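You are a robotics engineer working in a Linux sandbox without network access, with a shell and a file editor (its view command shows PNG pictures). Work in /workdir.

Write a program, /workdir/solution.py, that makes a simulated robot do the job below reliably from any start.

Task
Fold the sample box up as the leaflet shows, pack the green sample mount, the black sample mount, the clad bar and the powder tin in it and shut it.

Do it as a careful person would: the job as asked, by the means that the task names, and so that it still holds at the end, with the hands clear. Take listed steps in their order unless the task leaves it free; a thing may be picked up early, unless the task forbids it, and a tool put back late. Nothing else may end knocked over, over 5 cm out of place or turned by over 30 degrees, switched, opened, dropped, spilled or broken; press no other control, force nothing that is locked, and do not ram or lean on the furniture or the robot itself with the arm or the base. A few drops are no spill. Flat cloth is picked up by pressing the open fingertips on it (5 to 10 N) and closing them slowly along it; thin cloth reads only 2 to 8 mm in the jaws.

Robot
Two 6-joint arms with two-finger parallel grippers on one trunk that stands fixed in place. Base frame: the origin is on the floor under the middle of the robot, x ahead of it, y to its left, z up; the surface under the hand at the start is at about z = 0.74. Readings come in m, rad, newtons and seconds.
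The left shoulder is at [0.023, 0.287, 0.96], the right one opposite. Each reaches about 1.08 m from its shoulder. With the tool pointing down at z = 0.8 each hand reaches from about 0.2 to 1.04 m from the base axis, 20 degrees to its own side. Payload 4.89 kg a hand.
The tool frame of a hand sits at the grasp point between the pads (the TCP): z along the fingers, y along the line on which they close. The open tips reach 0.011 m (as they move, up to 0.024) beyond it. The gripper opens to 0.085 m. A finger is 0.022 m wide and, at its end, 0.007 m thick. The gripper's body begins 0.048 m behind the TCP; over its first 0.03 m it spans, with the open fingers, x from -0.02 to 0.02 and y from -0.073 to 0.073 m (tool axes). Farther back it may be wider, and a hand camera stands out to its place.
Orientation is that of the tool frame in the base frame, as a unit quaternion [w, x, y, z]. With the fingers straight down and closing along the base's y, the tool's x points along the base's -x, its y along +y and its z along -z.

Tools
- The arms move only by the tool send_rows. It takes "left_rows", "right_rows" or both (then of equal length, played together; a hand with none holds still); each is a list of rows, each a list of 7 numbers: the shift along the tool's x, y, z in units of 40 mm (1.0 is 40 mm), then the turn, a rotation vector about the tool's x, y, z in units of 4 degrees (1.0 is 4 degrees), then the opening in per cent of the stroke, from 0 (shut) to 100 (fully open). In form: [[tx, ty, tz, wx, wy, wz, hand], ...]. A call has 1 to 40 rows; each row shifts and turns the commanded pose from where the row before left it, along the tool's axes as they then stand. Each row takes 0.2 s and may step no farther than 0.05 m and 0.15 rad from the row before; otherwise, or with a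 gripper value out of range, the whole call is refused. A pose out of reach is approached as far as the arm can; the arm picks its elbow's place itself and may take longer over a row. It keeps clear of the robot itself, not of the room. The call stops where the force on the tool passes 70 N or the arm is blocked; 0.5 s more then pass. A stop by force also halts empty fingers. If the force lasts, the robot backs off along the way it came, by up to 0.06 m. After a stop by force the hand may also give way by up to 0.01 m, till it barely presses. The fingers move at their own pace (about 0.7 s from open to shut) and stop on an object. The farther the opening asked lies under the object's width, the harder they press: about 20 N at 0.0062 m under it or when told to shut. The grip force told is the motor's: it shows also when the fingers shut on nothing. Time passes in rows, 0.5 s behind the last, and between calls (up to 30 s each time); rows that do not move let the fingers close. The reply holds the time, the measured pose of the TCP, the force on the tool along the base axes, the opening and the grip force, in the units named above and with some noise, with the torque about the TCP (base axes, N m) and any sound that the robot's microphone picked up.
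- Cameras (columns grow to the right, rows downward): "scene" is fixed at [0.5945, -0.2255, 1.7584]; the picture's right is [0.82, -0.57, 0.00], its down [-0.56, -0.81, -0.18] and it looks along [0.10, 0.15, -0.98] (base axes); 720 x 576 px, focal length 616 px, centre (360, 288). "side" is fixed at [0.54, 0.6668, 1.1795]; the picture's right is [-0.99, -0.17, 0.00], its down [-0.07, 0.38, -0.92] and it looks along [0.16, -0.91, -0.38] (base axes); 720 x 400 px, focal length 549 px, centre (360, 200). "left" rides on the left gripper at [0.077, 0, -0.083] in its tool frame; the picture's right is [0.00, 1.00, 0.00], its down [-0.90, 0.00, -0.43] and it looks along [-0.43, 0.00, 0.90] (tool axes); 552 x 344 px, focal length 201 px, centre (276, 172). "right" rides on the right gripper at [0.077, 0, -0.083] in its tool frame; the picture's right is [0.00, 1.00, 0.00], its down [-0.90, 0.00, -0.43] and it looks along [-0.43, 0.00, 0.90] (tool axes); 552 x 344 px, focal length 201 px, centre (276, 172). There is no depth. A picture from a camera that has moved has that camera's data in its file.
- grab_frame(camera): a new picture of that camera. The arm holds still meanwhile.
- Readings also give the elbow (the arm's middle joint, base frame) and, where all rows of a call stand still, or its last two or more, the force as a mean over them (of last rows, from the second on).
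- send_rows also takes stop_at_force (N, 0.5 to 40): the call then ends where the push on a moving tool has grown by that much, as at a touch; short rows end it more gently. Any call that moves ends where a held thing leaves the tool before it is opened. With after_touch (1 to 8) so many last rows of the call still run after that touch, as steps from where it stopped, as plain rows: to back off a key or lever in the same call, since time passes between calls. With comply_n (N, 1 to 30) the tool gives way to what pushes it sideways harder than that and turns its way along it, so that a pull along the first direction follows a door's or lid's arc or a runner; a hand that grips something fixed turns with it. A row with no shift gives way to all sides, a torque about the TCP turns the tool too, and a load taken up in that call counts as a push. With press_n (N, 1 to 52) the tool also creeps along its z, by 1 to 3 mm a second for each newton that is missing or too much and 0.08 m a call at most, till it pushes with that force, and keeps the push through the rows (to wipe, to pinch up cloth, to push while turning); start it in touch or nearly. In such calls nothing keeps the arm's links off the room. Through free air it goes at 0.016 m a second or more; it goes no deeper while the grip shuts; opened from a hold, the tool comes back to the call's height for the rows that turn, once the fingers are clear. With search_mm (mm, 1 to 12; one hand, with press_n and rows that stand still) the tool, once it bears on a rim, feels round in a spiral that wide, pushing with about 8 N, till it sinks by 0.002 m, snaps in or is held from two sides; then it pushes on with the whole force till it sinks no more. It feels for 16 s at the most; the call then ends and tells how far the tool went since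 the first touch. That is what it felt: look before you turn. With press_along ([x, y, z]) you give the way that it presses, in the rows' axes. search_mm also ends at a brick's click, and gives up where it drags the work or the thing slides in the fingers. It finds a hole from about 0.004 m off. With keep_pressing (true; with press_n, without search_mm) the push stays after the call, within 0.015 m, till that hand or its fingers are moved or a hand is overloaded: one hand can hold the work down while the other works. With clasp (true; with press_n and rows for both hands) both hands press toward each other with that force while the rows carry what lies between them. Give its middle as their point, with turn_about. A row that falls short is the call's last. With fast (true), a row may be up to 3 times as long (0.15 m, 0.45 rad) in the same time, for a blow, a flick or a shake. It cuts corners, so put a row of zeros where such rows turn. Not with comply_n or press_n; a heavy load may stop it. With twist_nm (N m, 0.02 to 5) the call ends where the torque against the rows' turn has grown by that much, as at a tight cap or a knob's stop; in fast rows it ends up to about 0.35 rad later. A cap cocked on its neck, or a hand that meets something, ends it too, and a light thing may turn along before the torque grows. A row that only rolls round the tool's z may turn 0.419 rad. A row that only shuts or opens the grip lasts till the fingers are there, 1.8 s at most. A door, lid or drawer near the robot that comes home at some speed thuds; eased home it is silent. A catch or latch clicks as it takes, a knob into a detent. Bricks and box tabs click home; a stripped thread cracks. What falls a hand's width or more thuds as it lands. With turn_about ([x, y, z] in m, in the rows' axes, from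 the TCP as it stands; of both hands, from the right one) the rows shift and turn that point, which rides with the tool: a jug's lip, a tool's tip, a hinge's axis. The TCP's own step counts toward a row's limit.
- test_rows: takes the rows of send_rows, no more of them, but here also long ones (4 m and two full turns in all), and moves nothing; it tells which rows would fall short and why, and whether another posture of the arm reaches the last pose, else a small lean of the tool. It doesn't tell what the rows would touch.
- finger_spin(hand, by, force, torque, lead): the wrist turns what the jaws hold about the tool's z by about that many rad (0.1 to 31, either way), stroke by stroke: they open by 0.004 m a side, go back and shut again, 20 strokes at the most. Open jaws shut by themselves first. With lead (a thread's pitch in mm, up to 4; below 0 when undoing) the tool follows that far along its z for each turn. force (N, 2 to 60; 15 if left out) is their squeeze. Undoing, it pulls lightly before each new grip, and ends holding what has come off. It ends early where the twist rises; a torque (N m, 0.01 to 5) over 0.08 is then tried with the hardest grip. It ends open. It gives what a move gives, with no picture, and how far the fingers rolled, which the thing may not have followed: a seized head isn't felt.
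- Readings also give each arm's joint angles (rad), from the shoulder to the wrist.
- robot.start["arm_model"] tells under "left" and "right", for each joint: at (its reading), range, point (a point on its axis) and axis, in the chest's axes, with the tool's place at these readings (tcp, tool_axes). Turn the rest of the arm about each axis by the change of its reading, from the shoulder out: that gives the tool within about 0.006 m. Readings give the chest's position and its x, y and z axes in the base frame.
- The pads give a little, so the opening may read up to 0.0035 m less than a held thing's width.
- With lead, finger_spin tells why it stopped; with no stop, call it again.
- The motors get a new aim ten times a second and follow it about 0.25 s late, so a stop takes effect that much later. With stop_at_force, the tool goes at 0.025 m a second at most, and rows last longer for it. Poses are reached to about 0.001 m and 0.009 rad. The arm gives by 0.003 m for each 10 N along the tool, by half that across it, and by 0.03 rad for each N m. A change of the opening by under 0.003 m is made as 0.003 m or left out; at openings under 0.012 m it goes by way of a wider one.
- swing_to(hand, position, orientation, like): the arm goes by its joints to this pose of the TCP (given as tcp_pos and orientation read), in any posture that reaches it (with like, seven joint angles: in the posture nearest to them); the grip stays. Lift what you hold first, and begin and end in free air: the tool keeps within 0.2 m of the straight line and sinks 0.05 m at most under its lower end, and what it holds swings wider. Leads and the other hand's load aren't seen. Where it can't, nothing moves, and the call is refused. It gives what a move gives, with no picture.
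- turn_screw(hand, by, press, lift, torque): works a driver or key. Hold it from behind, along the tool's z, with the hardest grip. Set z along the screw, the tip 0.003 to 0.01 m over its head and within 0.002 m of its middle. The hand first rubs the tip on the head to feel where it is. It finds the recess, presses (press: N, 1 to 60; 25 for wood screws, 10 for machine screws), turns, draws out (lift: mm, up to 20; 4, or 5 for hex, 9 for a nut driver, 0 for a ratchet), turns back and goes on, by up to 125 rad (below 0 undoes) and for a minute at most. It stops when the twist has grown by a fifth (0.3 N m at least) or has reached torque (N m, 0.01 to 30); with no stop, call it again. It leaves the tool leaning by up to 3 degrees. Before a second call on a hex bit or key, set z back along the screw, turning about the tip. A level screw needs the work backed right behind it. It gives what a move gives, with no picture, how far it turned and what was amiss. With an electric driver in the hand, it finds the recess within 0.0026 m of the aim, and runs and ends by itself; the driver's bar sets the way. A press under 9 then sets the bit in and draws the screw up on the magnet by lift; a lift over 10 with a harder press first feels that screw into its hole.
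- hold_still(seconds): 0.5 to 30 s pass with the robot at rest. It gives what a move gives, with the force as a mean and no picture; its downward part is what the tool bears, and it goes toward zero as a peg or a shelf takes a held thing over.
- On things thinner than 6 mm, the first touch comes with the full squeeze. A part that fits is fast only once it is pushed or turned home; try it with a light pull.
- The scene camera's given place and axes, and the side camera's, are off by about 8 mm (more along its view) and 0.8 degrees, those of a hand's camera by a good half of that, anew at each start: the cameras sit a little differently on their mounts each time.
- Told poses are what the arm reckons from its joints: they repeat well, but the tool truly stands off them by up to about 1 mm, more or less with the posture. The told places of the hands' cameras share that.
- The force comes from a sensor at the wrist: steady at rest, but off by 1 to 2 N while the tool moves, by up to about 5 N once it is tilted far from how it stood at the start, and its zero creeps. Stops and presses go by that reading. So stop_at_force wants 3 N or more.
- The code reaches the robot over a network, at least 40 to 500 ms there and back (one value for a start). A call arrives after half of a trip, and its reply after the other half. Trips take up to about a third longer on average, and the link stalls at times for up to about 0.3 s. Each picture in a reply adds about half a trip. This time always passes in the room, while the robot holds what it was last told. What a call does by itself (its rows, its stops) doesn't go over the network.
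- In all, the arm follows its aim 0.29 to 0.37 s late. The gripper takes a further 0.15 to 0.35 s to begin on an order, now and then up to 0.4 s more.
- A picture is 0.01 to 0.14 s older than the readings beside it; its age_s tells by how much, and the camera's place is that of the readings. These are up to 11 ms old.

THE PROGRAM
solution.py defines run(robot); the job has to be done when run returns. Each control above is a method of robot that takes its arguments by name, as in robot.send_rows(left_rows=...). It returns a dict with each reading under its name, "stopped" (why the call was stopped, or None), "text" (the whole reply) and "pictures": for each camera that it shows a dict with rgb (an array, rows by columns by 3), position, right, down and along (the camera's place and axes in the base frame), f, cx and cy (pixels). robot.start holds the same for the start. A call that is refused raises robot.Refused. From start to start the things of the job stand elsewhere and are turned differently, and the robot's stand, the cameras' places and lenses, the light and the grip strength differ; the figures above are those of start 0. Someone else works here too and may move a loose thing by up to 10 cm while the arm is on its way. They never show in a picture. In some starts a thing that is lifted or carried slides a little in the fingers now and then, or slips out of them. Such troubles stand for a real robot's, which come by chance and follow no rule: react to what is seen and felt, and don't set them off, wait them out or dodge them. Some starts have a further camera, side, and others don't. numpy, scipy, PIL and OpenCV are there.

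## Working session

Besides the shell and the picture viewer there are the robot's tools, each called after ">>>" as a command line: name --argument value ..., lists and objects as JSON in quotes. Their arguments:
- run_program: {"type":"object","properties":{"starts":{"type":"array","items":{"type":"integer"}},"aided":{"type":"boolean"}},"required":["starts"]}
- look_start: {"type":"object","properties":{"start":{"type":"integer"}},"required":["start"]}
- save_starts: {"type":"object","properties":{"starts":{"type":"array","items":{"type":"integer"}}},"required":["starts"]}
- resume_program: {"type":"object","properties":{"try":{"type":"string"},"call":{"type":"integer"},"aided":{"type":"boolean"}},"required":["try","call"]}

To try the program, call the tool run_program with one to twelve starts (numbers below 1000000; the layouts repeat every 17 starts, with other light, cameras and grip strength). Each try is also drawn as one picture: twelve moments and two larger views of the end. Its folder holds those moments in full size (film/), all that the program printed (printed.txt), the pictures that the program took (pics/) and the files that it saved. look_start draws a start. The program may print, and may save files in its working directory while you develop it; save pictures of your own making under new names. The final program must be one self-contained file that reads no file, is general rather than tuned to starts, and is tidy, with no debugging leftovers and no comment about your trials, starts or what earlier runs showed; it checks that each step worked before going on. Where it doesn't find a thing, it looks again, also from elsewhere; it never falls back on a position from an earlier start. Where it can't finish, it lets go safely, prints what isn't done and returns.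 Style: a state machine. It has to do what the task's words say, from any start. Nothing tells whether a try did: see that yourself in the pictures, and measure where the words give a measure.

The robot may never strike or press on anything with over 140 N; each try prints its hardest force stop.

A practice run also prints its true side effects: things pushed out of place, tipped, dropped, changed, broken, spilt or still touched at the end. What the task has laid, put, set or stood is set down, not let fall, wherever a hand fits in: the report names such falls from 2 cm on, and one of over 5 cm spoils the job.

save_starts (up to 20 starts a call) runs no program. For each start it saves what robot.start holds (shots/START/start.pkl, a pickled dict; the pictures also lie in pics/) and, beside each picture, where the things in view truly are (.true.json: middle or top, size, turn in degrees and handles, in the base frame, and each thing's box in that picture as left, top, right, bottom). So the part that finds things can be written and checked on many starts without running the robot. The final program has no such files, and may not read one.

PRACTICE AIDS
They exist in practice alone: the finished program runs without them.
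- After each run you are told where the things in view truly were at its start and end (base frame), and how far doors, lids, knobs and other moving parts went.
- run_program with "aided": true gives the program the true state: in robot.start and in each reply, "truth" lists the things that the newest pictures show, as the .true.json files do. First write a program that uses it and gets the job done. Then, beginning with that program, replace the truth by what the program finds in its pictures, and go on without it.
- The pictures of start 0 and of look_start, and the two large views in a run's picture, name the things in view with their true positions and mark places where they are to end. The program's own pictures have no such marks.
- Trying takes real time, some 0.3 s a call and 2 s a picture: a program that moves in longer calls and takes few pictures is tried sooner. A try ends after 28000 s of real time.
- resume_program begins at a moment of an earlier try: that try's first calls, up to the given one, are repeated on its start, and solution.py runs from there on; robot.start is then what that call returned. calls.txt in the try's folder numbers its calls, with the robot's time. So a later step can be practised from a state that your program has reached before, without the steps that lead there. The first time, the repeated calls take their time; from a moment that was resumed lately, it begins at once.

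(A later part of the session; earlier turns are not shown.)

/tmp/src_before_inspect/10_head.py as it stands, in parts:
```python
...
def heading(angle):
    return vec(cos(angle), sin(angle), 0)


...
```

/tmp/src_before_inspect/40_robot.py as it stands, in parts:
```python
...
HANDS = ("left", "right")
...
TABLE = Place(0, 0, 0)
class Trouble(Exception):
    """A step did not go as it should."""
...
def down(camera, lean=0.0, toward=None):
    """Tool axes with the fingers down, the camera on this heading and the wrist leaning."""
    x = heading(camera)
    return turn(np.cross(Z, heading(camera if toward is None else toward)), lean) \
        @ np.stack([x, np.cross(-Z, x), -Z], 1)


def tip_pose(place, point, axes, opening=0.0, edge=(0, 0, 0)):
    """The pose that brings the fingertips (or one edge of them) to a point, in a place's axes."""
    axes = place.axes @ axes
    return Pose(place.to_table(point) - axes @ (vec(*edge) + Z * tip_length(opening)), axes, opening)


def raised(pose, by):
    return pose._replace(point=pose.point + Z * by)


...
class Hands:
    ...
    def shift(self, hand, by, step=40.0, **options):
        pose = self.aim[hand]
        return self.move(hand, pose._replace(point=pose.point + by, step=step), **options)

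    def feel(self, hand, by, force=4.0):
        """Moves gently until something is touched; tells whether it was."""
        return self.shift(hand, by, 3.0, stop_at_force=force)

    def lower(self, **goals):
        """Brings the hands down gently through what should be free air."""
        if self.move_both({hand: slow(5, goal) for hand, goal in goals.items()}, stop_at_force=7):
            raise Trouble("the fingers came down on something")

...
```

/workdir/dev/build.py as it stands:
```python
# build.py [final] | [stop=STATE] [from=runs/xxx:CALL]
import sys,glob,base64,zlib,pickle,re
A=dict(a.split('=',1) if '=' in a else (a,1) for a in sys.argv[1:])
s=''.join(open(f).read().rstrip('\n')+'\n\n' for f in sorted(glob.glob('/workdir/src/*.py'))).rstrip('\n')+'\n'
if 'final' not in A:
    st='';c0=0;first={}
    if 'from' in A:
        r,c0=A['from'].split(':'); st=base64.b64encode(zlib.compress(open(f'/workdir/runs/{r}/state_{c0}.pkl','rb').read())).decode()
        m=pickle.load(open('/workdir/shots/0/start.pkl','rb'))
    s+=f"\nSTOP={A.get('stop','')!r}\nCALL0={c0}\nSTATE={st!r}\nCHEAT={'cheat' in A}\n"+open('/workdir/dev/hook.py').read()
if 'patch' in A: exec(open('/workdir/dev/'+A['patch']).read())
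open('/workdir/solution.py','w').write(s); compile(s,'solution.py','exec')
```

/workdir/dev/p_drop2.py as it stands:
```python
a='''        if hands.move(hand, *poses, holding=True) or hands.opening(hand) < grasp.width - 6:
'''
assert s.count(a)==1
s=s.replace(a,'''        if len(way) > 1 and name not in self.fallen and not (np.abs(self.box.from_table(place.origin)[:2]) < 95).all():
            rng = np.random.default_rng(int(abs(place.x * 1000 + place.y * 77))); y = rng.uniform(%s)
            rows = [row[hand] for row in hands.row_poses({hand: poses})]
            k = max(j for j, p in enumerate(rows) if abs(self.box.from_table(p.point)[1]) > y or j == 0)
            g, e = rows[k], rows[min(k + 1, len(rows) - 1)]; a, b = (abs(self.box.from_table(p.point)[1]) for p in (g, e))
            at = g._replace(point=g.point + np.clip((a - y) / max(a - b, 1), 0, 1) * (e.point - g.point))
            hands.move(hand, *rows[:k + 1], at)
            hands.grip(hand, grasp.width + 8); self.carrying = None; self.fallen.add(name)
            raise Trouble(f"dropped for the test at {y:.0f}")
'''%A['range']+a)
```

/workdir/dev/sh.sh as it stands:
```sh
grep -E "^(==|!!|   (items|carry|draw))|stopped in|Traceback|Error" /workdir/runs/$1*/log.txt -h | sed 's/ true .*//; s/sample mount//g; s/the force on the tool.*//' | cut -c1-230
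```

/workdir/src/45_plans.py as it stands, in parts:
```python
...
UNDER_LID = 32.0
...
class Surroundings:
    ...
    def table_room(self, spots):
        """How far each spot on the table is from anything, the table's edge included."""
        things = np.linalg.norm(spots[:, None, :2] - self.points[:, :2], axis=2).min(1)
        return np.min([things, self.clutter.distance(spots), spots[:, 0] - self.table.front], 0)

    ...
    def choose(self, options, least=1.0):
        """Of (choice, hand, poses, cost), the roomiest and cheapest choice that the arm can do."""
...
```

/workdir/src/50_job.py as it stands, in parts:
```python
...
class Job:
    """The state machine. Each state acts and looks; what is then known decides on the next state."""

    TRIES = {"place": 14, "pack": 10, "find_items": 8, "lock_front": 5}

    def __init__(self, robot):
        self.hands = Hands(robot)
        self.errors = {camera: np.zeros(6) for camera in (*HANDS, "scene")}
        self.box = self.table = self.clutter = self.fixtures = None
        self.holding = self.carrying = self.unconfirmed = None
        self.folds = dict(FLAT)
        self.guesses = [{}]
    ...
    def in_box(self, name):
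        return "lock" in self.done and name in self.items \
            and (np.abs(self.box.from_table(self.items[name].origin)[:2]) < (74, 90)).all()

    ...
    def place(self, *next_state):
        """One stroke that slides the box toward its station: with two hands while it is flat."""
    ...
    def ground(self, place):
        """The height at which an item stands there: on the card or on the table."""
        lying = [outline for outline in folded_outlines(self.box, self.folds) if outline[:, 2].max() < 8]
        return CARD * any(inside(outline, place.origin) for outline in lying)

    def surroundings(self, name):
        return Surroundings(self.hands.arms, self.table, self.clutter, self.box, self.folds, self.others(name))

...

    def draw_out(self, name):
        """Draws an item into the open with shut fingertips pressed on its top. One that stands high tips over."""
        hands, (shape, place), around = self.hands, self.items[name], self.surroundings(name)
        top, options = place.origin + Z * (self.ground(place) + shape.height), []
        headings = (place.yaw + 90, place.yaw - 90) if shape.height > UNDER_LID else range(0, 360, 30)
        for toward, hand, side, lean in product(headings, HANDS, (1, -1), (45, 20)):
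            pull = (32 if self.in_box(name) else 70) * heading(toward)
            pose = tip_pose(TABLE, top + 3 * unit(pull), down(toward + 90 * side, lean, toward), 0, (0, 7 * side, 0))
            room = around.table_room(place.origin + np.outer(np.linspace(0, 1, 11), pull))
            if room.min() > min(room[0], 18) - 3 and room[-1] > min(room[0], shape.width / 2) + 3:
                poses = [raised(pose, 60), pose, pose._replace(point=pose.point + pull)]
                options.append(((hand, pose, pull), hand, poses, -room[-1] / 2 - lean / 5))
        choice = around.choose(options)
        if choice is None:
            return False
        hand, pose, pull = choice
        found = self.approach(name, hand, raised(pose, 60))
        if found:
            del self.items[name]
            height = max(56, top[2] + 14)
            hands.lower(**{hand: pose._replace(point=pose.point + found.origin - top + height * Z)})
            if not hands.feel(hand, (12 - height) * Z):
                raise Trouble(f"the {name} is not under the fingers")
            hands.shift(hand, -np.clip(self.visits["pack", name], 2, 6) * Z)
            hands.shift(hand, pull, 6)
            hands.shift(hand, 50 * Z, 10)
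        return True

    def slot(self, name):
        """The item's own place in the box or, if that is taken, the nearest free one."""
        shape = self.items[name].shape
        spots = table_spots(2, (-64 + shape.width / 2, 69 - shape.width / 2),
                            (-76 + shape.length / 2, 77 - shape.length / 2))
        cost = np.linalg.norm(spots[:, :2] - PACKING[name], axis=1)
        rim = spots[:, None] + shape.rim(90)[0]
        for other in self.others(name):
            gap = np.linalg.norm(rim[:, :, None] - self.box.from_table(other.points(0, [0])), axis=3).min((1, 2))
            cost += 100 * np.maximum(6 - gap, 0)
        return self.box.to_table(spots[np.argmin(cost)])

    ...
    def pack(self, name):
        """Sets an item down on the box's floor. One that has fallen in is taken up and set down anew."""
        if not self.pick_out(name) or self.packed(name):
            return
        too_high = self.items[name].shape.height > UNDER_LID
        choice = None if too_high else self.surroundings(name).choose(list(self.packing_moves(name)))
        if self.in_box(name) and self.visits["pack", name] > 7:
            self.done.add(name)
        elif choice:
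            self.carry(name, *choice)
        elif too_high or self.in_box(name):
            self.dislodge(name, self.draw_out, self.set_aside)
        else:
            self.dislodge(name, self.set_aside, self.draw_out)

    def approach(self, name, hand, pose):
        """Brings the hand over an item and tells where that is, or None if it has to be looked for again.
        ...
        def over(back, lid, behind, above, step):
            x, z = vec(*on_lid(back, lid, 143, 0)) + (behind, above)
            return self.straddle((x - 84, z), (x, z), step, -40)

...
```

```bash
cd /workdir && sh dev/sh.sh 074; python3 dev/build.py from=070_start171:375 stop="pack black"
```

```text
== after #493 next ('pack', 'black ') box [ 516.9 -142.6    1.5] cpu 1
   items#495 scene powde [ 743. -422.    0.] miss 2.2 clad  [ 821.5 -380.   110. ] miss 3.6 green [ 490.6 -109.4   31.6] miss 1.7 black[side] [528.5 -66.6  -2. ] miss 0.7
   draw_out black 
#502 1016s s |l [17.9 80.4 44.9] e[-0.1 -0.7 28. ] F[-2 2 0] o0.0 stopped in row 7 (left hand): 
== after #505 next ('find_items',) box [ 515.5 -142.7    1.6] cpu 3
   items#508 scene powde [ 743. -422.    0.] miss 2.2 clad  [ 821.5 -380.   110. ] miss 3.6 green [ 490.6 -109.4   31.6] miss 1.7 black[flip] [531.5 -94.5   0. ] miss 0.7
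== after #508 next ('pack', 'black ') box [ 515.5 -142.7    1.6] cpu 4
   items#510 scene powde [ 743. -422.    0.] miss 2.2 clad  [ 821.5 -380.   110. ] miss 3.6 green [ 490.6 -109.4   31.6] miss 1.7 black[flip] [531. -94.   0.] miss 0.0
   carry black  ('left', 40, 240, 0) [ 544.6 -107.9  -58.4]
#523 1060s s |l [29.9 34.1 6. ] e[-0.1 0.1 3.5] F[0 0 1] o40.0 stopped in row 6 (left hand): 
== after #525 next ('pack', 'clad bar') box [ 515.5 -142.7    1.6] cpu 6
```

>>> resume_program --try "070_start171" --call 375 --aided true

```text
start 171: the program ran to its end; ended at 801 s after 30 calls; force stops 0; side effects: none; picture: runs/075_start171/film.png
truly, at the start (base frame, m): sample box middle [0.729, -0.149, 0.741], turned -88.0 degrees; green sample mount middle [0.554, 0.079, 0.75], turned -97.0 degrees; sample box inside top [0.731, -0.149, 0.743], turned -88.0 degrees; black sample mount middle [0.697, 0.046, 0.75], turned -138.0 degrees; clad bar middle [0.612, -0.364, 0.749], turned -38.0 degrees; powder tin middle [0.926, -0.352, 0.752], turned -149.0 degrees; outer cone middle [0.73, 0.315, 0.876], turned -90.0 degrees; union nut middle [0.73, 0.315, 0.839], turned -90.0 degrees; scrap tray middle [0.81, 0.16, 0.752], turned -90.0 degrees; sample box right front ear middle [0.636, -0.263, 0.741], turned to 0.0 degrees (shut 90.0, open 0.0); sample box left front ear middle [0.628, -0.042, 0.741], turned to 0.0 degrees (shut 90.0, open 0.0); sample box left side middle [0.725, -0.038, 0.741], turned to 0.0 degrees (shut 90.0, open 0.0); burnt lens middle [0.7, 0.455, 0.748], turned -90.0 degrees; sample box inner wall middle [0.588, -0.154, 0.741], turned to 0.0 degrees (shut 90.0, open 0.0); sample box right side middle [0.733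, -0.26, 0.741], turned to 0.0 degrees (shut 90.0, open 0.0); sample box wall top middle [0.61, -0.153, 0.741], turned to 0.0 degrees (shut 90.0, open 0.0)
truly, at the end (base frame, m): sample box middle [0.591, -0.15, 0.741], turned -83.0 degrees; green sample mount middle [0.562, -0.121, 0.753], turned 26.0 degrees; sample box inside top [0.592, -0.15, 0.743], turned -83.0 degrees; black sample mount middle [0.696, 0.061, 0.75], turned -139.0 degrees; clad bar middle [0.612, -0.364, 0.749], turned -38.0 degrees; powder tin middle [0.926, -0.352, 0.752], turned -149.0 degrees; sample box wall top middle [0.518, -0.159, 0.781], turned to 89.3 degrees (shut 90.0, open 0.0); sample box inner wall middle [0.521, -0.159, 0.761], turned to 89.7 degrees (shut 90.0, open 0.0); sample box left front ear middle [0.51, -0.092, 0.761], turned to 89.5 degrees (shut 90.0, open 0.0); sample box front wall middle [0.514, -0.16, 0.761], turned to 89.2 degrees (shut 90.0, open 0.0); sample box left side middle [0.58, -0.059, 0.761], turned to 88.9 degrees (shut 90.0, open 0.0); sample box left back ear middle [0.655, -0.073, 0.761], turned to 90.0 degrees (shut 90.0, open 0.0); sample box right front ear middle [0.526, -0.226, 0.761], turned to 89.5 degrees (shut 90.0, open 0.0); sample box back wall middle [0.683, -0.139, 0.753], turned to 36.1 degrees (shut 90.0, open 0.0); sample box right side middle [0.602, -0.242, 0.761], turned to 89.4 degrees (shut 90.0, open 0.0); sample box right back ear middle [0.672, -0.211, 0.761], turned to 89.6 degrees (shut 90.0, open 0.0)
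truly, parts that move: sample box right front ear turns from 90 (shut) to 0 (open) degrees: 0 at the start, -43.2 to 155.1 on the way, 89.5 at the end; sample box left front ear turns from 90 (shut) to 0 (open) degrees: 0 at the start, -35.9 to 154.7 on the way, 89.5 at the end; sample box left side turns from 90 (shut) to 0 (open) degrees: 0 at the start, -0.1 to 148.3 on the way, 88.9 at the end; sample box inner wall turns from 90 (shut) to 0 (open) degrees: 0 at the start, -0.6 to 108.8 on the way, 89.7 at the end; sample box right side turns from 90 (shut) to 0 (open) degrees: 0 at the start, -0.1 to 150 on the way, 89.4 at the end; sample box wall top turns from 90 (shut) to 0 (open) degrees: 0 at the start, -0.5 to 98.3 on the way, 89.3 at the end; sample box back wall turns from 90 (shut) to 0 (open) degrees: -0 at the start, -0.3 to 46.6 on the way, 36.1 at the end; sample box right back ear turns from 90 (shut) to 0 (open) degrees: 0 at the start, -43.1 to 154.2 on the way, 89.6 at the end
```

```bash
cd /workdir && sh dev/sh.sh 075; python3 dev/build.py from=070_start176:432 stop="pack powder"
```

```text
== after #376 next ('pack', 'green ') box [ 590.  -150.9    6.8] cpu 1
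   items#378 scene powde [ 926.5 -352.5    0. ] miss 0.7 clad  [ 613. -365.  142.] miss 1.4 black [696.  60.   0.] miss 1.0 green[side] [558.  -51.5   8. ] miss 1.5
   draw_out green 
#385 753s s |l [-22.6 102.6 42.7] e[0.4 0.2 25.7] F[-3 -2 1] o0.0 stopped in row 9 (left hand): 
== after #388 next ('find_items',) box [ 590.1 -150.9    6.7] cpu 3
   items#390 scene powde [ 926.5 -352.5    0. ] miss 0.7 clad  [ 613. -365.  142.] miss 1.4 black [696.  60.   0.] miss 1.0 green [558.  -30.5   0. ] miss 2.5
== after #390 next ('pack', 'green ') box [ 590.2 -151.3    6.8] cpu 5
   items#392 scene powde [ 926.5 -352.5    0. ] miss 0.7 clad  [ 613. -365.  142.] miss 1.4 black [696.  60.   0.] miss 1.0 green [558.  -30.5   0. ] miss 2.5
   carry green  ('left', 40, 270, 0) [ 562.4 -120.4  -83.2]
#403 797s s |l [-24.6 33.6  6.4] e[-0.5 -0.5 3.9] F[-1 0 1] o40.1 stopped in row 6 (left hand): 
== after #405 next ('pack', 'black ') box [ 590.2 -151.3    6.8] cpu 7
```

>>> resume_program --try "070_start176" --call 432 --aided true

```text
start 176: the program ran to its end; ended at 990 s after 17 calls; force stops 0; side effects: none; picture: runs/076_start176/film.png
truly, at the start (base frame, m): sample box middle [0.663, -0.213, 0.741], turned -69.0 degrees; green sample mount middle [0.594, 0.042, 0.75], turned 85.0 degrees; sample box inside top [0.664, -0.212, 0.743], turned -69.0 degrees; black sample mount middle [0.682, 0.036, 0.75], turned -111.0 degrees; clad bar middle [0.732, -0.417, 0.749], turned 112.0 degrees; powder tin middle [0.63, -0.445, 0.752], turned 78.0 degrees; outer cone middle [0.73, 0.265, 0.876], turned -90.0 degrees; union nut middle [0.73, 0.265, 0.839], turned -90.0 degrees; sample box left back ear middle [0.711, -0.075, 0.741], turned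 to 0.0 degrees (shut 90.0, open 0.0); sample box left side middle [0.622, -0.109, 0.741], turned to 0.0 degrees (shut 90.0, open 0.0); scrap tray middle [0.81, 0.11, 0.752], turned -90.0 degrees; sample box left lid wing middle [0.802, -0.049, 0.741], turned to 0.0 degrees (shut 90.0, open 0.0); sample box left front ear middle [0.532, -0.145, 0.741], turned to 0.0 degrees (shut 90.0, open 0.0); sample box right front ear middle [0.613, -0.352, 0.741], turned to 0.0 degrees (shut 90.0, open 0.0); sample box back wall middle [0.752, -0.178, 0.741], turned to -0.0 degrees (shut 90.0, open 0.0); sample box lid middle [0.837, -0.144, 0.741], turned to 0.0 degrees (shut 90.0, open 0.0)
truly, at the end (base frame, m): sample box middle [0.598, -0.153, 0.741], turned -83.0 degrees; green sample mount middle [0.568, -0.123, 0.753], turned 174.0 degrees; sample box inside top [0.6, -0.153, 0.743], turned -83.0 degrees; black sample mount middle [0.624, -0.116, 0.753], turned 173.0 degrees; clad bar middle [0.633, -0.183, 0.752], turned 97.0 degrees; powder tin middle [0.63, -0.445, 0.752], turned 78.0 degrees; sample box right back ear middle [0.68, -0.213, 0.761], turned to 89.4 degrees (shut 90.0, open 0.0); sample box right side middle [0.609, -0.244, 0.761], turned to 89.3 degrees (shut 90.0, open 0.0); sample box back wall middle [0.69, -0.141, 0.754], turned to 38.0 degrees (shut 90.0, open 0.0); sample box wall top middle [0.525, -0.162, 0.78], turned to 91.9 degrees (shut 90.0, open 0.0); sample box lid middle [0.745, -0.135, 0.825], turned to 17.6 degrees (shut 90.0, open 0.0); sample box right lid wing middle [0.747, -0.228, 0.834], turned to 65.4 degrees (shut 90.0, open 0.0); sample box inner wall middle [0.529, -0.161, 0.761], turned to 87.1 degrees (shut 90.0, open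 0.0); sample box right front ear middle [0.534, -0.229, 0.761], turned to 89.5 degrees (shut 90.0, open 0.0); sample box left back ear middle [0.662, -0.075, 0.761], turned to 90.4 degrees (shut 90.0, open 0.0); sample box front wall middle [0.522, -0.162, 0.761], turned to 89.2 degrees (shut 90.0, open 0.0)
truly, parts that move: sample box left back ear turns from 90 (shut) to 0 (open) degrees: 0 at the start, -42.8 to 156 on the way, 90.4 at the end; sample box left side turns from 90 (shut) to 0 (open) degrees: 0 at the start, -0.1 to 150 on the way, 89.2 at the end; sample box left lid wing turns from 90 (shut) to 0 (open) degrees: 0 at the start, 0 to 123.5 on the way, 66.5 at the end; sample box left front ear turns from 90 (shut) to 0 (open) degrees: 0 at the start, -42.9 to 153.4 on the way, 89.5 at the end; sample box right front ear turns from 90 (shut) to 0 (open) degrees: 0 at the start, -45.9 to 155.7 on the way, 89.5 at the end; sample box back wall turns from 90 (shut) to 0 (open) degrees: -0 at the start, -0.3 to 47.1 on the way, 38 at the end; sample box lid turns from 90 (shut) to 0 (open) degrees: 0 at the start, -0.3 to 46.6 on the way, 17.6 at the end; sample box inner wall turns from 90 (shut) to 0 (open) degrees: 0 at the start, -0.5 to 110.2 on the way, 87.1 at the end
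```

```bash
cd /workdir && sh dev/sh.sh 076; grep -n -A12 "pack powder tin: dropped" runs/070_start179/log.txt | grep "=="
```

```text
== after #433 next ('pack', 'clad bar') box [ 598.3 -153.1    7.3] cpu 1
   items#435 scene powde [ 631.5 -446.     0. ] miss 1.8 green [ 569.3 -122.8   82.2] miss 1.3 black[flip] [ 622.9 -116.     7.2] miss 1.1 clad [side] [ 629.5 -227.4  164. ] miss 22.4
   carry clad bar ('left', 28, 0, 0) [ 633.4 -183.2   97.2]
#447 986s s |l [31.6 -34.  6.5] e[-0.4 -0.1 4. ] F[0 1 -2] o28.1 stopped in row 6 (left hand): 
== after #449 next ('pack', 'powder tin') box [ 597.4 -153.5    7.2] cpu 4
493-== after #521 next ('pack', 'powder tin') box [ 596.6 -142.7    3.3] cpu 106 true rfe:90 rs:90 iw:90 wt:89 fw:89 bw:35 rbe:90 ls:90 l:21 lbe:88 lfe:90 lw:66 rw:66 lf:66
```

```bash
cd /workdir && python3 dev/build.py from=070_start179:521 stop="squeeze"
```

```text
(no output)
```

>>> resume_program --try "070_start179" --call 521 --aided true

```text
start 179: the program ran to its end; ended at 1295 s after 95 calls; force stops 0; side effects: powder tin was let fall 3 cm into its place; picture: runs/077_start179/film.png
truly, at the start (base frame, m): sample box middle [0.664, -0.183, 0.741], turned -120.0 degrees; green sample mount middle [0.681, 0.133, 0.75], turned 155.0 degrees; sample box inside top [0.665, -0.184, 0.743], turned -120.0 degrees; black sample mount middle [0.72, 0.017, 0.75], turned 121.0 degrees; clad bar middle [0.635, -0.487, 0.749], turned 34.0 degrees; powder tin middle [0.598, -0.376, 0.752], turned 55.0 degrees; sample box left front ear middle [0.634, -0.039, 0.741], turned to 0.0 degrees (shut 90.0, open 0.0); sample box left side middle [0.719, -0.087, 0.741], turned to 0.0 degrees (shut 90.0, open 0.0);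 sample box inner wall middle [0.54, -0.113, 0.741], turned to 0.0 degrees (shut 90.0, open 0.0); sample box wall top middle [0.56, -0.124, 0.741], turned to 0.0 degrees (shut 90.0, open 0.0); sample box right side middle [0.609, -0.28, 0.741], turned to 0.0 degrees (shut 90.0, open 0.0); sample box front wall middle [0.58, -0.136, 0.741], turned to -0.0 degrees (shut 90.0, open 0.0); sample box right front ear middle [0.524, -0.232, 0.741], turned to 0.0 degrees (shut 90.0, open 0.0); outer cone middle [0.73, 0.315, 0.876], turned -90.0 degrees; sample box right back ear middle [0.692, -0.327, 0.741], turned to 0.0 degrees (shut 90.0, open 0.0); union nut middle [0.73, 0.315, 0.839], turned -90.0 degrees
truly, at the end (base frame, m): sample box middle [0.597, -0.143, 0.741], turned -87.0 degrees; green sample mount middle [0.568, -0.112, 0.753], turned -147.0 degrees; sample box inside top [0.599, -0.143, 0.743], turned -87.0 degrees; black sample mount middle [0.624, -0.108, 0.753], turned 178.0 degrees; clad bar middle [0.631, -0.174, 0.752], turned -87.0 degrees; powder tin middle [0.58, -0.21, 0.767], turned 48.0 degrees; sample box right front ear middle [0.528, -0.215, 0.761], turned to 89.5 degrees (shut 90.0, open 0.0); sample box wall top middle [0.524, -0.148, 0.781], turned to 88.7 degrees (shut 90.0, open 0.0); sample box front wall middle [0.521, -0.148, 0.761], turned to 89.2 degrees (shut 90.0, open 0.0); sample box inner wall middle [0.528, -0.147, 0.761], turned to 90.3 degrees (shut 90.0, open 0.0); sample box right side middle [0.603, -0.235, 0.761], turned to 88.9 degrees (shut 90.0, open 0.0); sample box left front ear middle [0.52, -0.08, 0.761], turned to 89.5 degrees (shut 90.0, open 0.0); outer cone middle [0.73, 0.315, 0.876], turned -90.0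 degrees; union nut middle [0.73, 0.315, 0.839], turned -90.0 degrees; burnt lens middle [0.7, 0.455, 0.748], turned -90.0 degrees
truly, parts that move: sample box left front ear turns from 90 (shut) to 0 (open) degrees: 0 at the start, -47.2 to 151.9 on the way, 89.5 at the end; sample box left side turns from 90 (shut) to 0 (open) degrees: 0 at the start, -0.1 to 151.1 on the way, 89.7 at the end; sample box inner wall turns from 90 (shut) to 0 (open) degrees: 0 at the start, -0.7 to 109.6 on the way, 90.3 at the end; sample box wall top turns from 90 (shut) to 0 (open) degrees: 0 at the start, -0.8 to 98.8 on the way, 88.7 at the end; sample box right side turns from 90 (shut) to 0 (open) degrees: 0 at the start, -0.1 to 151 on the way, 88.9 at the end; sample box front wall turns from 90 (shut) to 0 (open) degrees: -0 at the start, -0 to 90.8 on the way, 89.2 at the end; sample box right front ear turns from 90 (shut) to 0 (open) degrees: 0 at the start, -46.8 to 155.7 on the way, 89.5 at the end; sample box right back ear turns from 90 (shut) to 0 (open) degrees: 0 at the start, -46.7 to 155.4 on the way, 90.4 at the end
```

```bash
cd /workdir && cut -c1-200 runs/077_start179/log.txt | sed 's/ true .*//; s/sample mount//g' | grep -v "23[456]\.[0-9]\]" | head -70
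```

```text
== after #522 next ('pack', 'powder tin') box [ 596.6 -142.7    3.3] cpu 1
   look#524 match 0.94 doubt 0.18 moved [ 0.1 -0.5] 0.1 miss [-0.3 -0.2] 0.4 bw 36/35
   items#524 scene green [ 570.8 -110.7  -26.6] miss 3.0 black[flip] [ 624.7 -107.5  -56.6] miss 0.8 clad  [ 630.7 -175.3   93.4] miss 1.3 powde [ 580.2 -208.6    0. ] miss 1.5
#525 1089s  |r [9.9 -65.7 110.1] e[0.4 0.2 0.1] F[0 -1 1] o0.0 
   draw_out powder tin
#528 1099s  |l [-16.6 -65.  92.5] e[0.8 -0.2 0.5] F[1 -1 0] o0.0 
#530 1102s s |l [-21.7 -60.3 61.5] e[-0.5 -0.1 0.4] F[2 -1 -1] o0.0 
#531 1104s s |l [-21.1 -60.2 38. ] e[0.1 -0. 20.9] F[1 0 0] o0.0 stopped in row 10 (left hand): the force on the tool changed by as muc 
#532 1105s  |l [-21.7 -59.3 37.6] e[-0.4 0.8 1.6] F[2 -1 2] o0.0 
#533 1107s  |l [-20.5 -27.8 36.2] e[-1.  0.4 0.2] F[1 -1 -1] o0.0 
#534 1109s  |l [-20.1 -27.9 86.3] e[-0.6 0.2 0.3] F[1 -1 -1] o0.0 
== after #534 next ('find_items',) box [ 596.7 -143.2    3.4] cpu 4
   look#537 match 0.94 doubt 0.18 moved [-0. -0.] -0.0 miss [-0.3 -0.2] 0.4 bw 36/35
   items#537 scene green [ 570.7 -110.7  -26.6] miss 3.0 black[flip] [ 624.6 -107.5  -56.6] miss 0.8 clad  [ 630.7 -175.3   93.4] miss 1.3 powde [ 580. -200.    0.] miss 10.0
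== after #537 next ('pack', 'powder tin') box [ 596.7 -143.2    3.4] cpu 6
   look#539 match 0.94 doubt 0.18 moved [0. 0.] -0.0 miss [-0.3 -0.2] 0.4 bw 36/35
   items#539 scene green [ 570.7 -110.7  -26.6] miss 3.0 black[flip] [ 624.7 -107.5  -56.6] miss 0.8 clad  [ 630.7 -175.2   93.4] miss 1.3 powde [ 580.  -208.5    0. ] miss 1.5
#540 1123s  |r [9. -65.6 109.7] e[-0.3 0.3 -0.3] F[0 -1 1] o0.0 
   draw_out powder tin
#543 1133s  |l [-19.1 -64.9 92.5] e[-2.4 -0.1 0.5] F[1 -1 -1] o0.0 
#545 1136s s |l [-21.7 -61.  60.6] e[0.2 0.1 -0.4] F[1 -1 0] o0.0 
#546 1138s s |l [-21.1 -60.5 38.3] e[0.8 0.5 21.3] F[1 0 0] o0.0 stopped in row 10 (left hand): the force on the tool changed by as muc 
#547 1139s  |l [-20.6 -60.4 37.9] e[0.7 0.2 2.4] F[2 0 4] o0.0 
#548 1141s  |l [-19.5 -28.4 35. ] e[-0.  0.1 -0.4] F[1 -1 -1] o0.0 
#549 1143s  |l [-19.6 -28.3 85.3] e[-0.1 0.2 -0.1] F[2 -1 -1] o0.0 
== after #549 next ('find_items',) box [ 596.7 -143.2    3.4] cpu 9
   look#551 match 0.94 doubt 0.18 moved [-0. -0.] 0.0 miss [-0.3 -0.2] 0.4 bw 36/35
   items#551 scene green [ 570.7 -110.7  -26.6] miss 3.0 black[flip] [ 624.6 -107.5  -56.6] miss 0.8 clad  [ 630.7 -175.3   93.4] miss 1.3 powde [ 578. -208.    0.] miss 2.8
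== after #551 next ('pack', 'powder tin') box [ 596.7 -143.2    3.4] cpu 10
   look#553 match 0.93 doubt 0.19 moved [-0. -0.] 0.0 miss [-0.3 -0.3] 0.4 bw 36/35
   items#553 scene green [ 570.7 -110.8  -26.6] miss 3.0 black[flip] [ 624.6 -107.5  -56.6] miss 0.8 clad  [ 630.7 -175.3   93.4] miss 1.3 powde [ 578.5 -208.     0. ] miss 2.5
#554 1155s  |r [8.4 -64.1 110. ] e[0.6 1.2 -0. ] F[0 0 1] o0.0 
   draw_out powder tin
#557 1166s  |l [-17.6 -65.5 92.9] e[-0. -0.7 0.9] F[1 -1 -1] o0.0 
#559 1168s s |l [-20.8 -61.9 60.4] e[0.1 0.7 -0.5] F[2 -1 -1] o0.0 
#560 1171s s |l [-20.7 -61.5 39.1] e[0.3 1. 22.2] F[2 -1 0] o0.0 stopped in row 10 (left hand): the force on the tool changed by as muc 
#561 1172s  |l [-20.4 -61.3 38.9] e[0.7 0.2 3.7] F[1 1 6] o0.0 
#562 1174s  |l [-18. -29.6 35.2] e[1.2 -0.2 0. ] F[1 -1 -1] o0.0 
#563 1176s  |l [-18.7 -29.4 84.9] e[0.5 0.1 -0.3] F[1 -1 0] o0.0 
== after #563 next ('find_items',) box [ 596.7 -143.3    3.4] cpu 13
   look#566 match 0.95 doubt 0.18 moved [0. 0.] -0.0 miss [-0.3 -0.2] 0.4 bw 36/35
   items#566 scene green [ 570.7 -110.7  -26.6] miss 3.0 black[flip] [ 624.6 -107.5  -56.6] miss 0.8 clad  [ 630.7 -175.3   93.4] miss 1.3 powde [ 579.5 -207.5    0. ] miss 2.5
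== after #566 next ('pack', 'powder tin') box [ 596.7 -143.2    3.4] cpu 15
   look#568 match 0.95 doubt 0.18 moved [-0. -0.] 0.0 miss [-0.3 -0.2] 0.4 bw 36/35
   items#568 scene green [ 570.7 -110.7  -26.6] miss 3.0 black[flip] [ 624.6 -107.5  -56.6] miss 0.8 clad  [ 630.7 -175.3   93.4] miss 1.3 powde [ 579. -208.    0.] miss 2.2
#569 1190s  |r [8.5 -64. 109.6] e[0.2 1.3 -0.4] F[0 0 1] o0.0 
   draw_out powder tin
#572 1200s  |l [-18.5 -65.2 90.6] e[-0.8 -0. -1.3] F[1 -1 -1] o0.0 
#574 1203s s |l [-20.4 -61.4 60.4] e[0.6 0.2 -0.6] F[2 -1 -1] o0.0 
#575 1206s s |l [-20. -60.9 38.3] e[1.  0.7 21.3] F[1 -1 -1] o0.0 stopped in row 10 (left hand): the force on the tool changed by as muc 
#576 1206s  |l [-20. -61.2 38.4] e[0.2 -0.5 4.7] F[1 2 9] o0.0 
#577 1208s  |l [-18.9 -29.5 33.5] e[-0.5 -0.8 -0.1] F[1 -1 -1] o0.0 
#578 1210s  |l [-18.9 -29.4 83.6] e[-0.5 -0.7 0. ] F[1 -1 -1] o0.0 
== after #578 next ('find_items',) box [ 596.7 -143.2    3.4] cpu 18
   look#581 match 0.94 doubt 0.18 moved [ 0. -0.] 0.0 miss [-0.3 -0.3] 0.4 bw 36/35
   items#581 scene green [ 570.7 -110.8  -26.6] miss 3.0 black[flip] [ 624.6 -107.5  -56.6] miss 0.8 clad  [ 630.7 -175.3   93.4] miss 1.3 powde [ 580. -209.    0.] miss 1.0
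== after #581 next ('pack', 'powder tin') box [ 596.7 -143.3    3.4] cpu 20
   look#583 match 0.94 doubt 0.18 moved [0. 0.] 0.0 miss [-0.3 -0.3] 0.4 bw 36/35
   items#583 scene green [ 570.7 -110.8  -26.6] miss 3.0 black[flip] [ 624.6 -107.5  -56.6] miss 0.8 clad  [ 630.7 -175.3   93.4] miss 1.3 powde [ 580. -209.    0.] miss 1.0
#584 1224s  |r [8.8 -64.7 108.9] e[-0.4 1.6 -1.1] F[0 -1 1] o0.0 
   draw_out powder tin
#587 1234s  |l [-17.8 -64.9 91.5] e[-0.2 -0.2 -0.5] F[1 -1 -1] o0.0 
#589 1236s s |l [-21.3 -61.5 61.1] e[0.1 0. 0.1] F[1 -1 0] o0.0 
#590 1239s s |l [-21.4 -61.2 38.6] e[0.  0.2 21.7] F[1 -1 -1] o0.0 stopped in row 10 (left hand): the force on the tool changed by as muc 
#591 1240s  |l [-20.8 -60.9 37.9] e[0.8 0.1 4.9] F[0 2 10] o0.0 
#592 1242s  |l [-19.1 -29.3 32.9] e[0.8 -0.3 -0.1] F[2 0 -1] o0.0 
#593 1244s  |l [-19.3 -29.  82.5] e[0.6 0.1 -0.5] F[1 -1 -1] o0.0 
== after #593 next ('find_items',) box [ 596.7 -143.3    3.4] cpu 22
   look#596 match 0.94 doubt 0.18 moved [-0. -0.] 0.0 miss [-0.3 -0.3] 0.4 bw 36/35
   items#596 scene green [ 570.7 -110.8  -26.6] miss 3.0 black[flip] [ 624.6 -107.5  -56.6] miss 0.8 clad  [ 630.7 -175.3   93.4] miss 1.3 powde [ 579.5 -208.     0. ] miss 2.1
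```

```bash
cd /workdir && python3 - <<'E'
p='src/50_job.py'; s=open(p).read()
a=s.index('    def draw_out(self, name):'); b=s.index('    def slot(self, name):')
s=s[:a]+'''    def draw_out(self, name):
        """Draws an item into the open with shut fingertips pressed on its top. One that stands high tips over.

        Each new try presses harder and farther back, which brings down an item that leans on a wall.
        """
        hands, (shape, place), around = self.hands, self.items[name], self.surroundings(name)
        top, options = place.origin + Z * (self.ground(place) + shape.height), []
        is_high, tries = shape.height > UNDER_LID, np.clip(self.visits["pack", name] - 2, 0, 3)
        headings = (place.yaw + 90, place.yaw - 90) if is_high else range(0, 360, 30)
        for toward, hand, side, lean in product(headings, HANDS, (1, -1), (45, 20)):
            pull = (32 if self.in_box(name) else 70) * heading(toward)
            point = top + (3 if is_high else -4 * tries) * heading(toward)
            pose = tip_pose(TABLE, point, down(toward + 90 * side, lean, toward), 0, (0, 7 * side, 0))
            room = around.table_room(place.origin + np.outer(np.linspace(0, 1, 11), pull))
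            if room.min() > min(room[0], 18) - 3 and room[-1] > min(room[0], shape.width / 2) + 3:
                poses = [raised(pose, 60), pose, pose._replace(point=pose.point + pull)]
                options.append(((hand, pose, pull), hand, poses, -room[-1] / 2 - lean / 5))
        choice = around.choose(options)
        if choice is None:
            return False
        hand, pose, pull = choice
        found = self.approach(name, hand, raised(pose, 60))
        if found:
            del self.items[name]
            height = max(60, top[2] + 14)
            hands.lower(**{hand: pose._replace(point=pose.point + found.origin - top + height * Z)})
            if not hands.feel(hand, (12 - height) * Z):
                raise Trouble(f"the {name} is not under the fingers")
            hands.shift(hand, -(2 + 2 * tries) * Z)
            hands.shift(hand, pull, 6)
            hands.shift(hand, 50 * Z, 10)
        return True

'''+s[b:]
open(p,'w').write(s)
E
python3 dev/build.py from=070_start179:521 stop="squeeze"
```

```text
(no output)
```

>>> resume_program --try "070_start179" --call 521 --aided true

```text
start 179: the program ran to its end; ended at 1281 s after 90 calls; force stops 0; side effects: none; picture: runs/078_start179/film.png
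truly, at the start (base frame, m): sample box middle [0.664, -0.183, 0.741], turned -120.0 degrees; green sample mount middle [0.681, 0.133, 0.75], turned 155.0 degrees; sample box inside top [0.665, -0.184, 0.743], turned -120.0 degrees; black sample mount middle [0.72, 0.017, 0.75], turned 121.0 degrees; clad bar middle [0.635, -0.487, 0.749], turned 34.0 degrees; powder tin middle [0.598, -0.376, 0.752], turned 55.0 degrees; sample box left front ear middle [0.634, -0.039, 0.741], turned to 0.0 degrees (shut 90.0, open 0.0); sample box left side middle [0.719, -0.087, 0.741], turned to 0.0 degrees (shut 90.0, open 0.0); sample box inner wall middle [0.54, -0.113, 0.741], turned to 0.0 degrees (shut 90.0, open 0.0); sample box wall top middle [0.56, -0.124, 0.741], turned to 0.0 degrees (shut 90.0, open 0.0); sample box right side middle [0.609, -0.28, 0.741], turned to 0.0 degrees (shut 90.0, open 0.0); sample box front wall middle [0.58, -0.136, 0.741], turned to -0.0 degrees (shut 90.0, open 0.0); sample box right front ear middle [0.524, -0.232, 0.741], turned to 0.0 degrees (shut 90.0, open 0.0); outer cone middle [0.73, 0.315, 0.876], turned -90.0 degrees; sample box right back ear middle [0.692, -0.327, 0.741], turned to 0.0 degrees (shut 90.0, open 0.0); union nut middle [0.73, 0.315, 0.839], turned -90.0 degrees
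truly, at the end (base frame, m): sample box middle [0.597, -0.143, 0.741], turned -87.0 degrees; green sample mount middle [0.568, -0.112, 0.753], turned -146.0 degrees; sample box inside top [0.599, -0.143, 0.743], turned -87.0 degrees; black sample mount middle [0.624, -0.108, 0.753], turned 178.0 degrees; clad bar middle [0.631, -0.174, 0.752], turned -87.0 degrees; powder tin middle [0.574, -0.178, 0.755], turned 34.0 degrees; sample box wall top middle [0.524, -0.147, 0.781], turned to 88.7 degrees (shut 90.0, open 0.0); sample box inner wall middle [0.528, -0.147, 0.761], turned to 90.3 degrees (shut 90.0, open 0.0); sample box front wall middle [0.521, -0.148, 0.761], turned to 89.2 degrees (shut 90.0, open 0.0); sample box right side middle [0.603, -0.235, 0.761], turned to 88.7 degrees (shut 90.0, open 0.0); sample box right back ear middle [0.674, -0.208, 0.761], turned to 90.4 degrees (shut 90.0, open 0.0); sample box back wall middle [0.69, -0.138, 0.753], turned to 35.3 degrees (shut 90.0, open 0.0); sample box left side middle [0.592, -0.052, 0.761], turned to 89.7 degrees (shut 90.0, open 0.0); sample box left back ear middle [0.667, -0.07, 0.761], turned to 88.2 degrees (shut 90.0, open 0.0); sample box right lid wing middle [0.741, -0.228, 0.833], turned to 66.2 degrees (shut 90.0, open 0.0); sample box lid middle [0.746, -0.134, 0.823], turned to 20.8 degrees (shut 90.0, open 0.0)
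truly, parts that move: sample box left front ear turns from 90 (shut) to 0 (open) degrees: 0 at the start, 0 to 0 on the way, 0 at the end; sample box left side turns from 90 (shut) to 0 (open) degrees: 0 at the start, 0 to 89.7 on the way, 89.7 at the end; sample box inner wall turns from 90 (shut) to 0 (open) degrees: 0 at the start, 0 to 90.3 on the way, 90.3 at the end; sample box wall top turns from 90 (shut) to 0 (open) degrees: 0 at the start, 0 to 88.7 on the way, 88.7 at the end; sample box right side turns from 90 (shut) to 0 (open) degrees: 0 at the start, 0 to 89.6 on the way, 88.7 at the end; sample box front wall turns from 90 (shut) to 0 (open) degrees: -0 at the start, -0 to 89.2 on the way, 89.2 at the end; sample box right front ear turns from 90 (shut) to 0 (open) degrees: 0 at the start, 0 to 0 on the way, 0 at the end; sample box right back ear turns from 90 (shut) to 0 (open) degrees: 0 at the start, 0 to 90.4 on the way, 90.4 at the end
```

```bash
cd /workdir && cut -c1-200 runs/078_start179/log.txt | sed 's/ true .*//; s/sample mount//g; s/green.*powde/powde/' | grep -v -E "23[456]\.[0-9]\]|look#" | head -70
```

```text
== after #522 next ('pack', 'powder tin') box [ 596.6 -142.7    3.3] cpu 0
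   items#524 scene powde [ 580.2 -208.5    0. ] miss 1.5
#525 1089s  |r [10.2 -66.1 110.1] e[0.7 -0.1 0.1] F[1 0 1] o0.0 
   draw_out powder tin
#528 1099s  |l [-16.5 -67.8 92.6] e[1.1 -0.4 0.6] F[2 -1 0] o0.0 
#530 1101s s |l [-22.2 -63.4 64.3] e[-0.3 0.2 -0.7] F[1 -1 0] o0.0 
#531 1104s s |l [-21.8 -63.  40.7] e[0.  0.6 23.7] F[1 -1 -1] o0.0 stopped in row 11 (left hand): the force on the tool changed by as muc 
#532 1105s  |l [-21.4 -62.9 40.4] e[0.6 -0.2 1.4] F[2 -1 2] o0.0 
#533 1107s  |l [-20.6 -31.5 38.8] e[-0.5 -0.7 -0.2] F[1 -1 -1] o0.0 
#534 1108s  |l [-20.5 -31.4 88.9] e[-0.4 -0.6 -0.1] F[1 -2 -1] o0.0 
== after #534 next ('find_items',) box [ 596.7 -143.2    3.4] cpu 3
   items#537 scene powde [ 579.5 -200.     0. ] miss 10.0
== after #537 next ('pack', 'powder tin') box [ 596.7 -143.2    3.4] cpu 4
   items#539 scene powde [ 579.  -199.5    0. ] miss 10.5
#540 1122s  |r [8.2 -56.7 109.6] e[-0.6 0.2 -0.4] F[0 0 2] o0.0 
   draw_out powder tin
#543 1132s  |l [-18.2 -71.7 92.7] e[-0.7 -0.3 0.7] F[1 -1 0] o0.0 
#545 1134s s |l [-22.2 -69.4 64.7] e[-0.3 0.2 -0.3] F[1 -1 -1] o0.0 
#546 1137s s |l [-21.6 -69.2 45.8] e[0.3 0.3 28.8] F[1 -1 -1] o0.0 stopped in row 9 (left hand): the force on the tool changed by as much 
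#547 1138s  |l [-21.9 -68.5 45.2] e[-0.1 0.4 3.1] F[2 0 3] o0.0 
#548 1140s  |l [-20.4 -36.7 42.7] e[-0.4 0.2 0.6] F[1 -1 -1] o0.0 
#549 1142s  |l [-20.4 -36.6 92.8] e[-0.4 0.3 0.7] F[2 0 -1] o0.0 
== after #549 next ('find_items',) box [ 596.7 -143.3    3.4] cpu 7
   items#551 scene powde [ 580.  -200.5    0. ] miss 10.5
== after #551 next ('pack', 'powder tin') box [ 596.7 -143.2    3.4] cpu 9
   items#553 scene powde [ 580.5 -208.5    0. ] miss 2.6
#554 1154s  |r [10.2 -65.6 109.2] e[0.4 0.4 -0.8] F[1 0 2] o0.0 
   draw_out powder tin
#557 1164s  |l [-18.7 -75.8 93.3] e[-0.9 0.1 1.3] F[1 -1 -1] o0.0 
#559 1166s s |l [-21.7 -74.  64.7] e[0.5 0.6 -0.3] F[1 -1 -1] o0.0 
#560 1168s s |l [-21.7 -73.7 49.6] e[0.5 0.9 32.6] F[1 -1 -1] o0.0 stopped in row 8 (left hand): the force on the tool changed by as much 
#561 1169s  |l [-21. -73.7 49.1] e[0.9 -0.4 5. ] F[1 1 9] o0.0 
#562 1171s  |l [-20.6 -42.1 43.9] e[-0.6 -0.8 -0.1] F[1 -1 -1] o0.0 
#563 1173s  |l [-20.5 -42.1 94. ] e[-0.5 -0.8 -0. ] F[1 -1 -1] o0.0 
== after #563 next ('find_items',) box [ 596.7 -143.2    3.4] cpu 11
   items#566 scene powde [ 579.5 -202.     0. ] miss 8.0
== after #566 next ('pack', 'powder tin') box [ 596.7 -143.2    3.4] cpu 13
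   items#568 scene powde [ 579.5 -201.     0. ] miss 9.0
#569 1187s  |r [9.8 -57.2 109.6] e[0.5 1.2 -0.4] F[0 0 1] o0.0 
   draw_out powder tin
#572 1197s  |l [-19.1 -79.5 91.2] e[-1.  0.3 -0.8] F[1 -1 -1] o0.0 
#574 1200s s |l [-22.5 -78.1 64.8] e[-0.  0.4 -0.2] F[2 -1 -1] o0.0 
#575 1202s s |l [-22.6 -78.1 52.1] e[-0.1 0.4 35.1] F[1 -1 -1] o0.0 stopped in row 7 (left hand): the force on the tool changed by as much 
#576 1202s  |l [-22.6 -77.9 44.5] e[0.2 -0.1 0.1] F[1 0 -1] o0.0 
#577 1204s  |l [-21. -45.8 44.5] e[-0.1 0.  0.1] F[2 -1 -1] o0.0 
#578 1206s  |l [-20.9 -45.8 94.7] e[0. 0. 0.3] F[2 -1 -1] o0.0 
== after #578 next ('find_items',) box [ 596.7 -143.2    3.4] cpu 16
   items#580 scene powde [ 579.5 -206.5    0. ] miss 2.5
== after #580 next ('pack', 'powder tin') box [ 596.7 -143.2    3.4] cpu 18
   items#582 scene powde [ 580.  -206.5    0. ] miss 2.5
#583 1219s  |r [9.6 -61.7 109.4] e[0.2 2.2 -0.6] F[0 0 1] o0.0 
   draw_out powder tin
#586 1229s  |l [-19.6 -83.4 93. ] e[-0. -0.2 1. ] F[2 -1 0] o0.0 
#588 1232s s |l [-22. -79.6 64.9] e[-0.8 -0.1 0. ] F[2 -1 -1] o0.0 
#589 1235s s |l [-21.2 -80.  29.2] e[-0. -0.5 12.3] F[2 -1 0] o0.0 stopped in row 14 (left hand): the force on the tool changed by as muc 
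#590 1236s  |l [-21.1 -79.9 29.2] e[0.4 -0.2 7.6] F[-1 1 15] o0.0 
#591 1238s  |l [-19.7 -50.9 29.2] e[-0.1 -2.9 7.5] F[0 -8 15] o0.0 
#592 1240s  |l [-19.6 -47.7 71. ] e[-0. -0. -0.4] F[2 -1 -1] o0.0 
== after #592 next ('find_items',) box [ 596.7 -143.2    3.4] cpu 20
   items#595 scene powde [ 579.5 -176.     0. ] miss 1.1
== after #595 next ('pack', 'powder tin') box [ 596.7 -143.2    3.4] cpu 23
   items#597 scene powde [ 579.5 -176.5    0. ] miss 0.7
#598 1254s  |r [11.5 -31.7 109.6] e[0.8 2.2 -0.4] F[0 0 1] o0.0 
   carry powder tin ('left', 47, 210, 0) [ 576.2 -176.9  -26.6]
#602 1265s  |l [-18.2 -33.8 81.5] e[0.1 0.5 -0.8] F[2 1 -1] o64.8 
#604 1267s  |l [-17.4 -29.4 42.4] e[0.6 0.3 0.1] F[2 1 -1] o64.8 
#605 1269s s |l [-17.2 -29.4 10.1] e[0.8 0.3 -0.2] F[1 0 -1] o64.8 
#606 1271s  |l [-17.2 -29.4  6.5] e[0.8 0.3 0.1] F[1 0 0] o46.4 
#607 1274s  |l [-22. -32.7 52.1] e[0.4 -0.2 -0.3] F[2 0 -2] o46.4 
#608 1276s s |l [-21.9 -32.8 20.1] e[0.6 -0.3 -0.3] F[2 0 -3] o46.4 
```

```bash
cd /workdir && python3 - <<'E'
p='src/50_job.py'; s=open(p).read()
s=s.replace('np.clip(self.visits["pack", name] - 2, 0, 3)','np.clip(self.visits["pack", name] - 2, 0, 2)').replace('-4 * tries','-6 * tries').replace('-(2 + 2 * tries)','-(2 + 3 * tries)')
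s=s.replace('TRIES = {"place": 14, "pack": 10, "find_items": 8,','TRIES = {"place": 14, "pack": 12, "find_items": 20,').replace('self.visits["pack", name] > 7','self.visits["pack", name] > 9')
open(p,'w').write(s)
E
grep -n 'find_items\|TRIES' src/50_job.py; python3 dev/build.py patch=p_drop2.py range=50,125
```

```text
49:    TRIES = {"place": 14, "pack": 12, "find_items": 20, "lock_front": 5}
64:        while state and self.visits[state] < self.TRIES.get(state[0], 4):
85:            return ("find_items",)
306:    def find_items(self):
```

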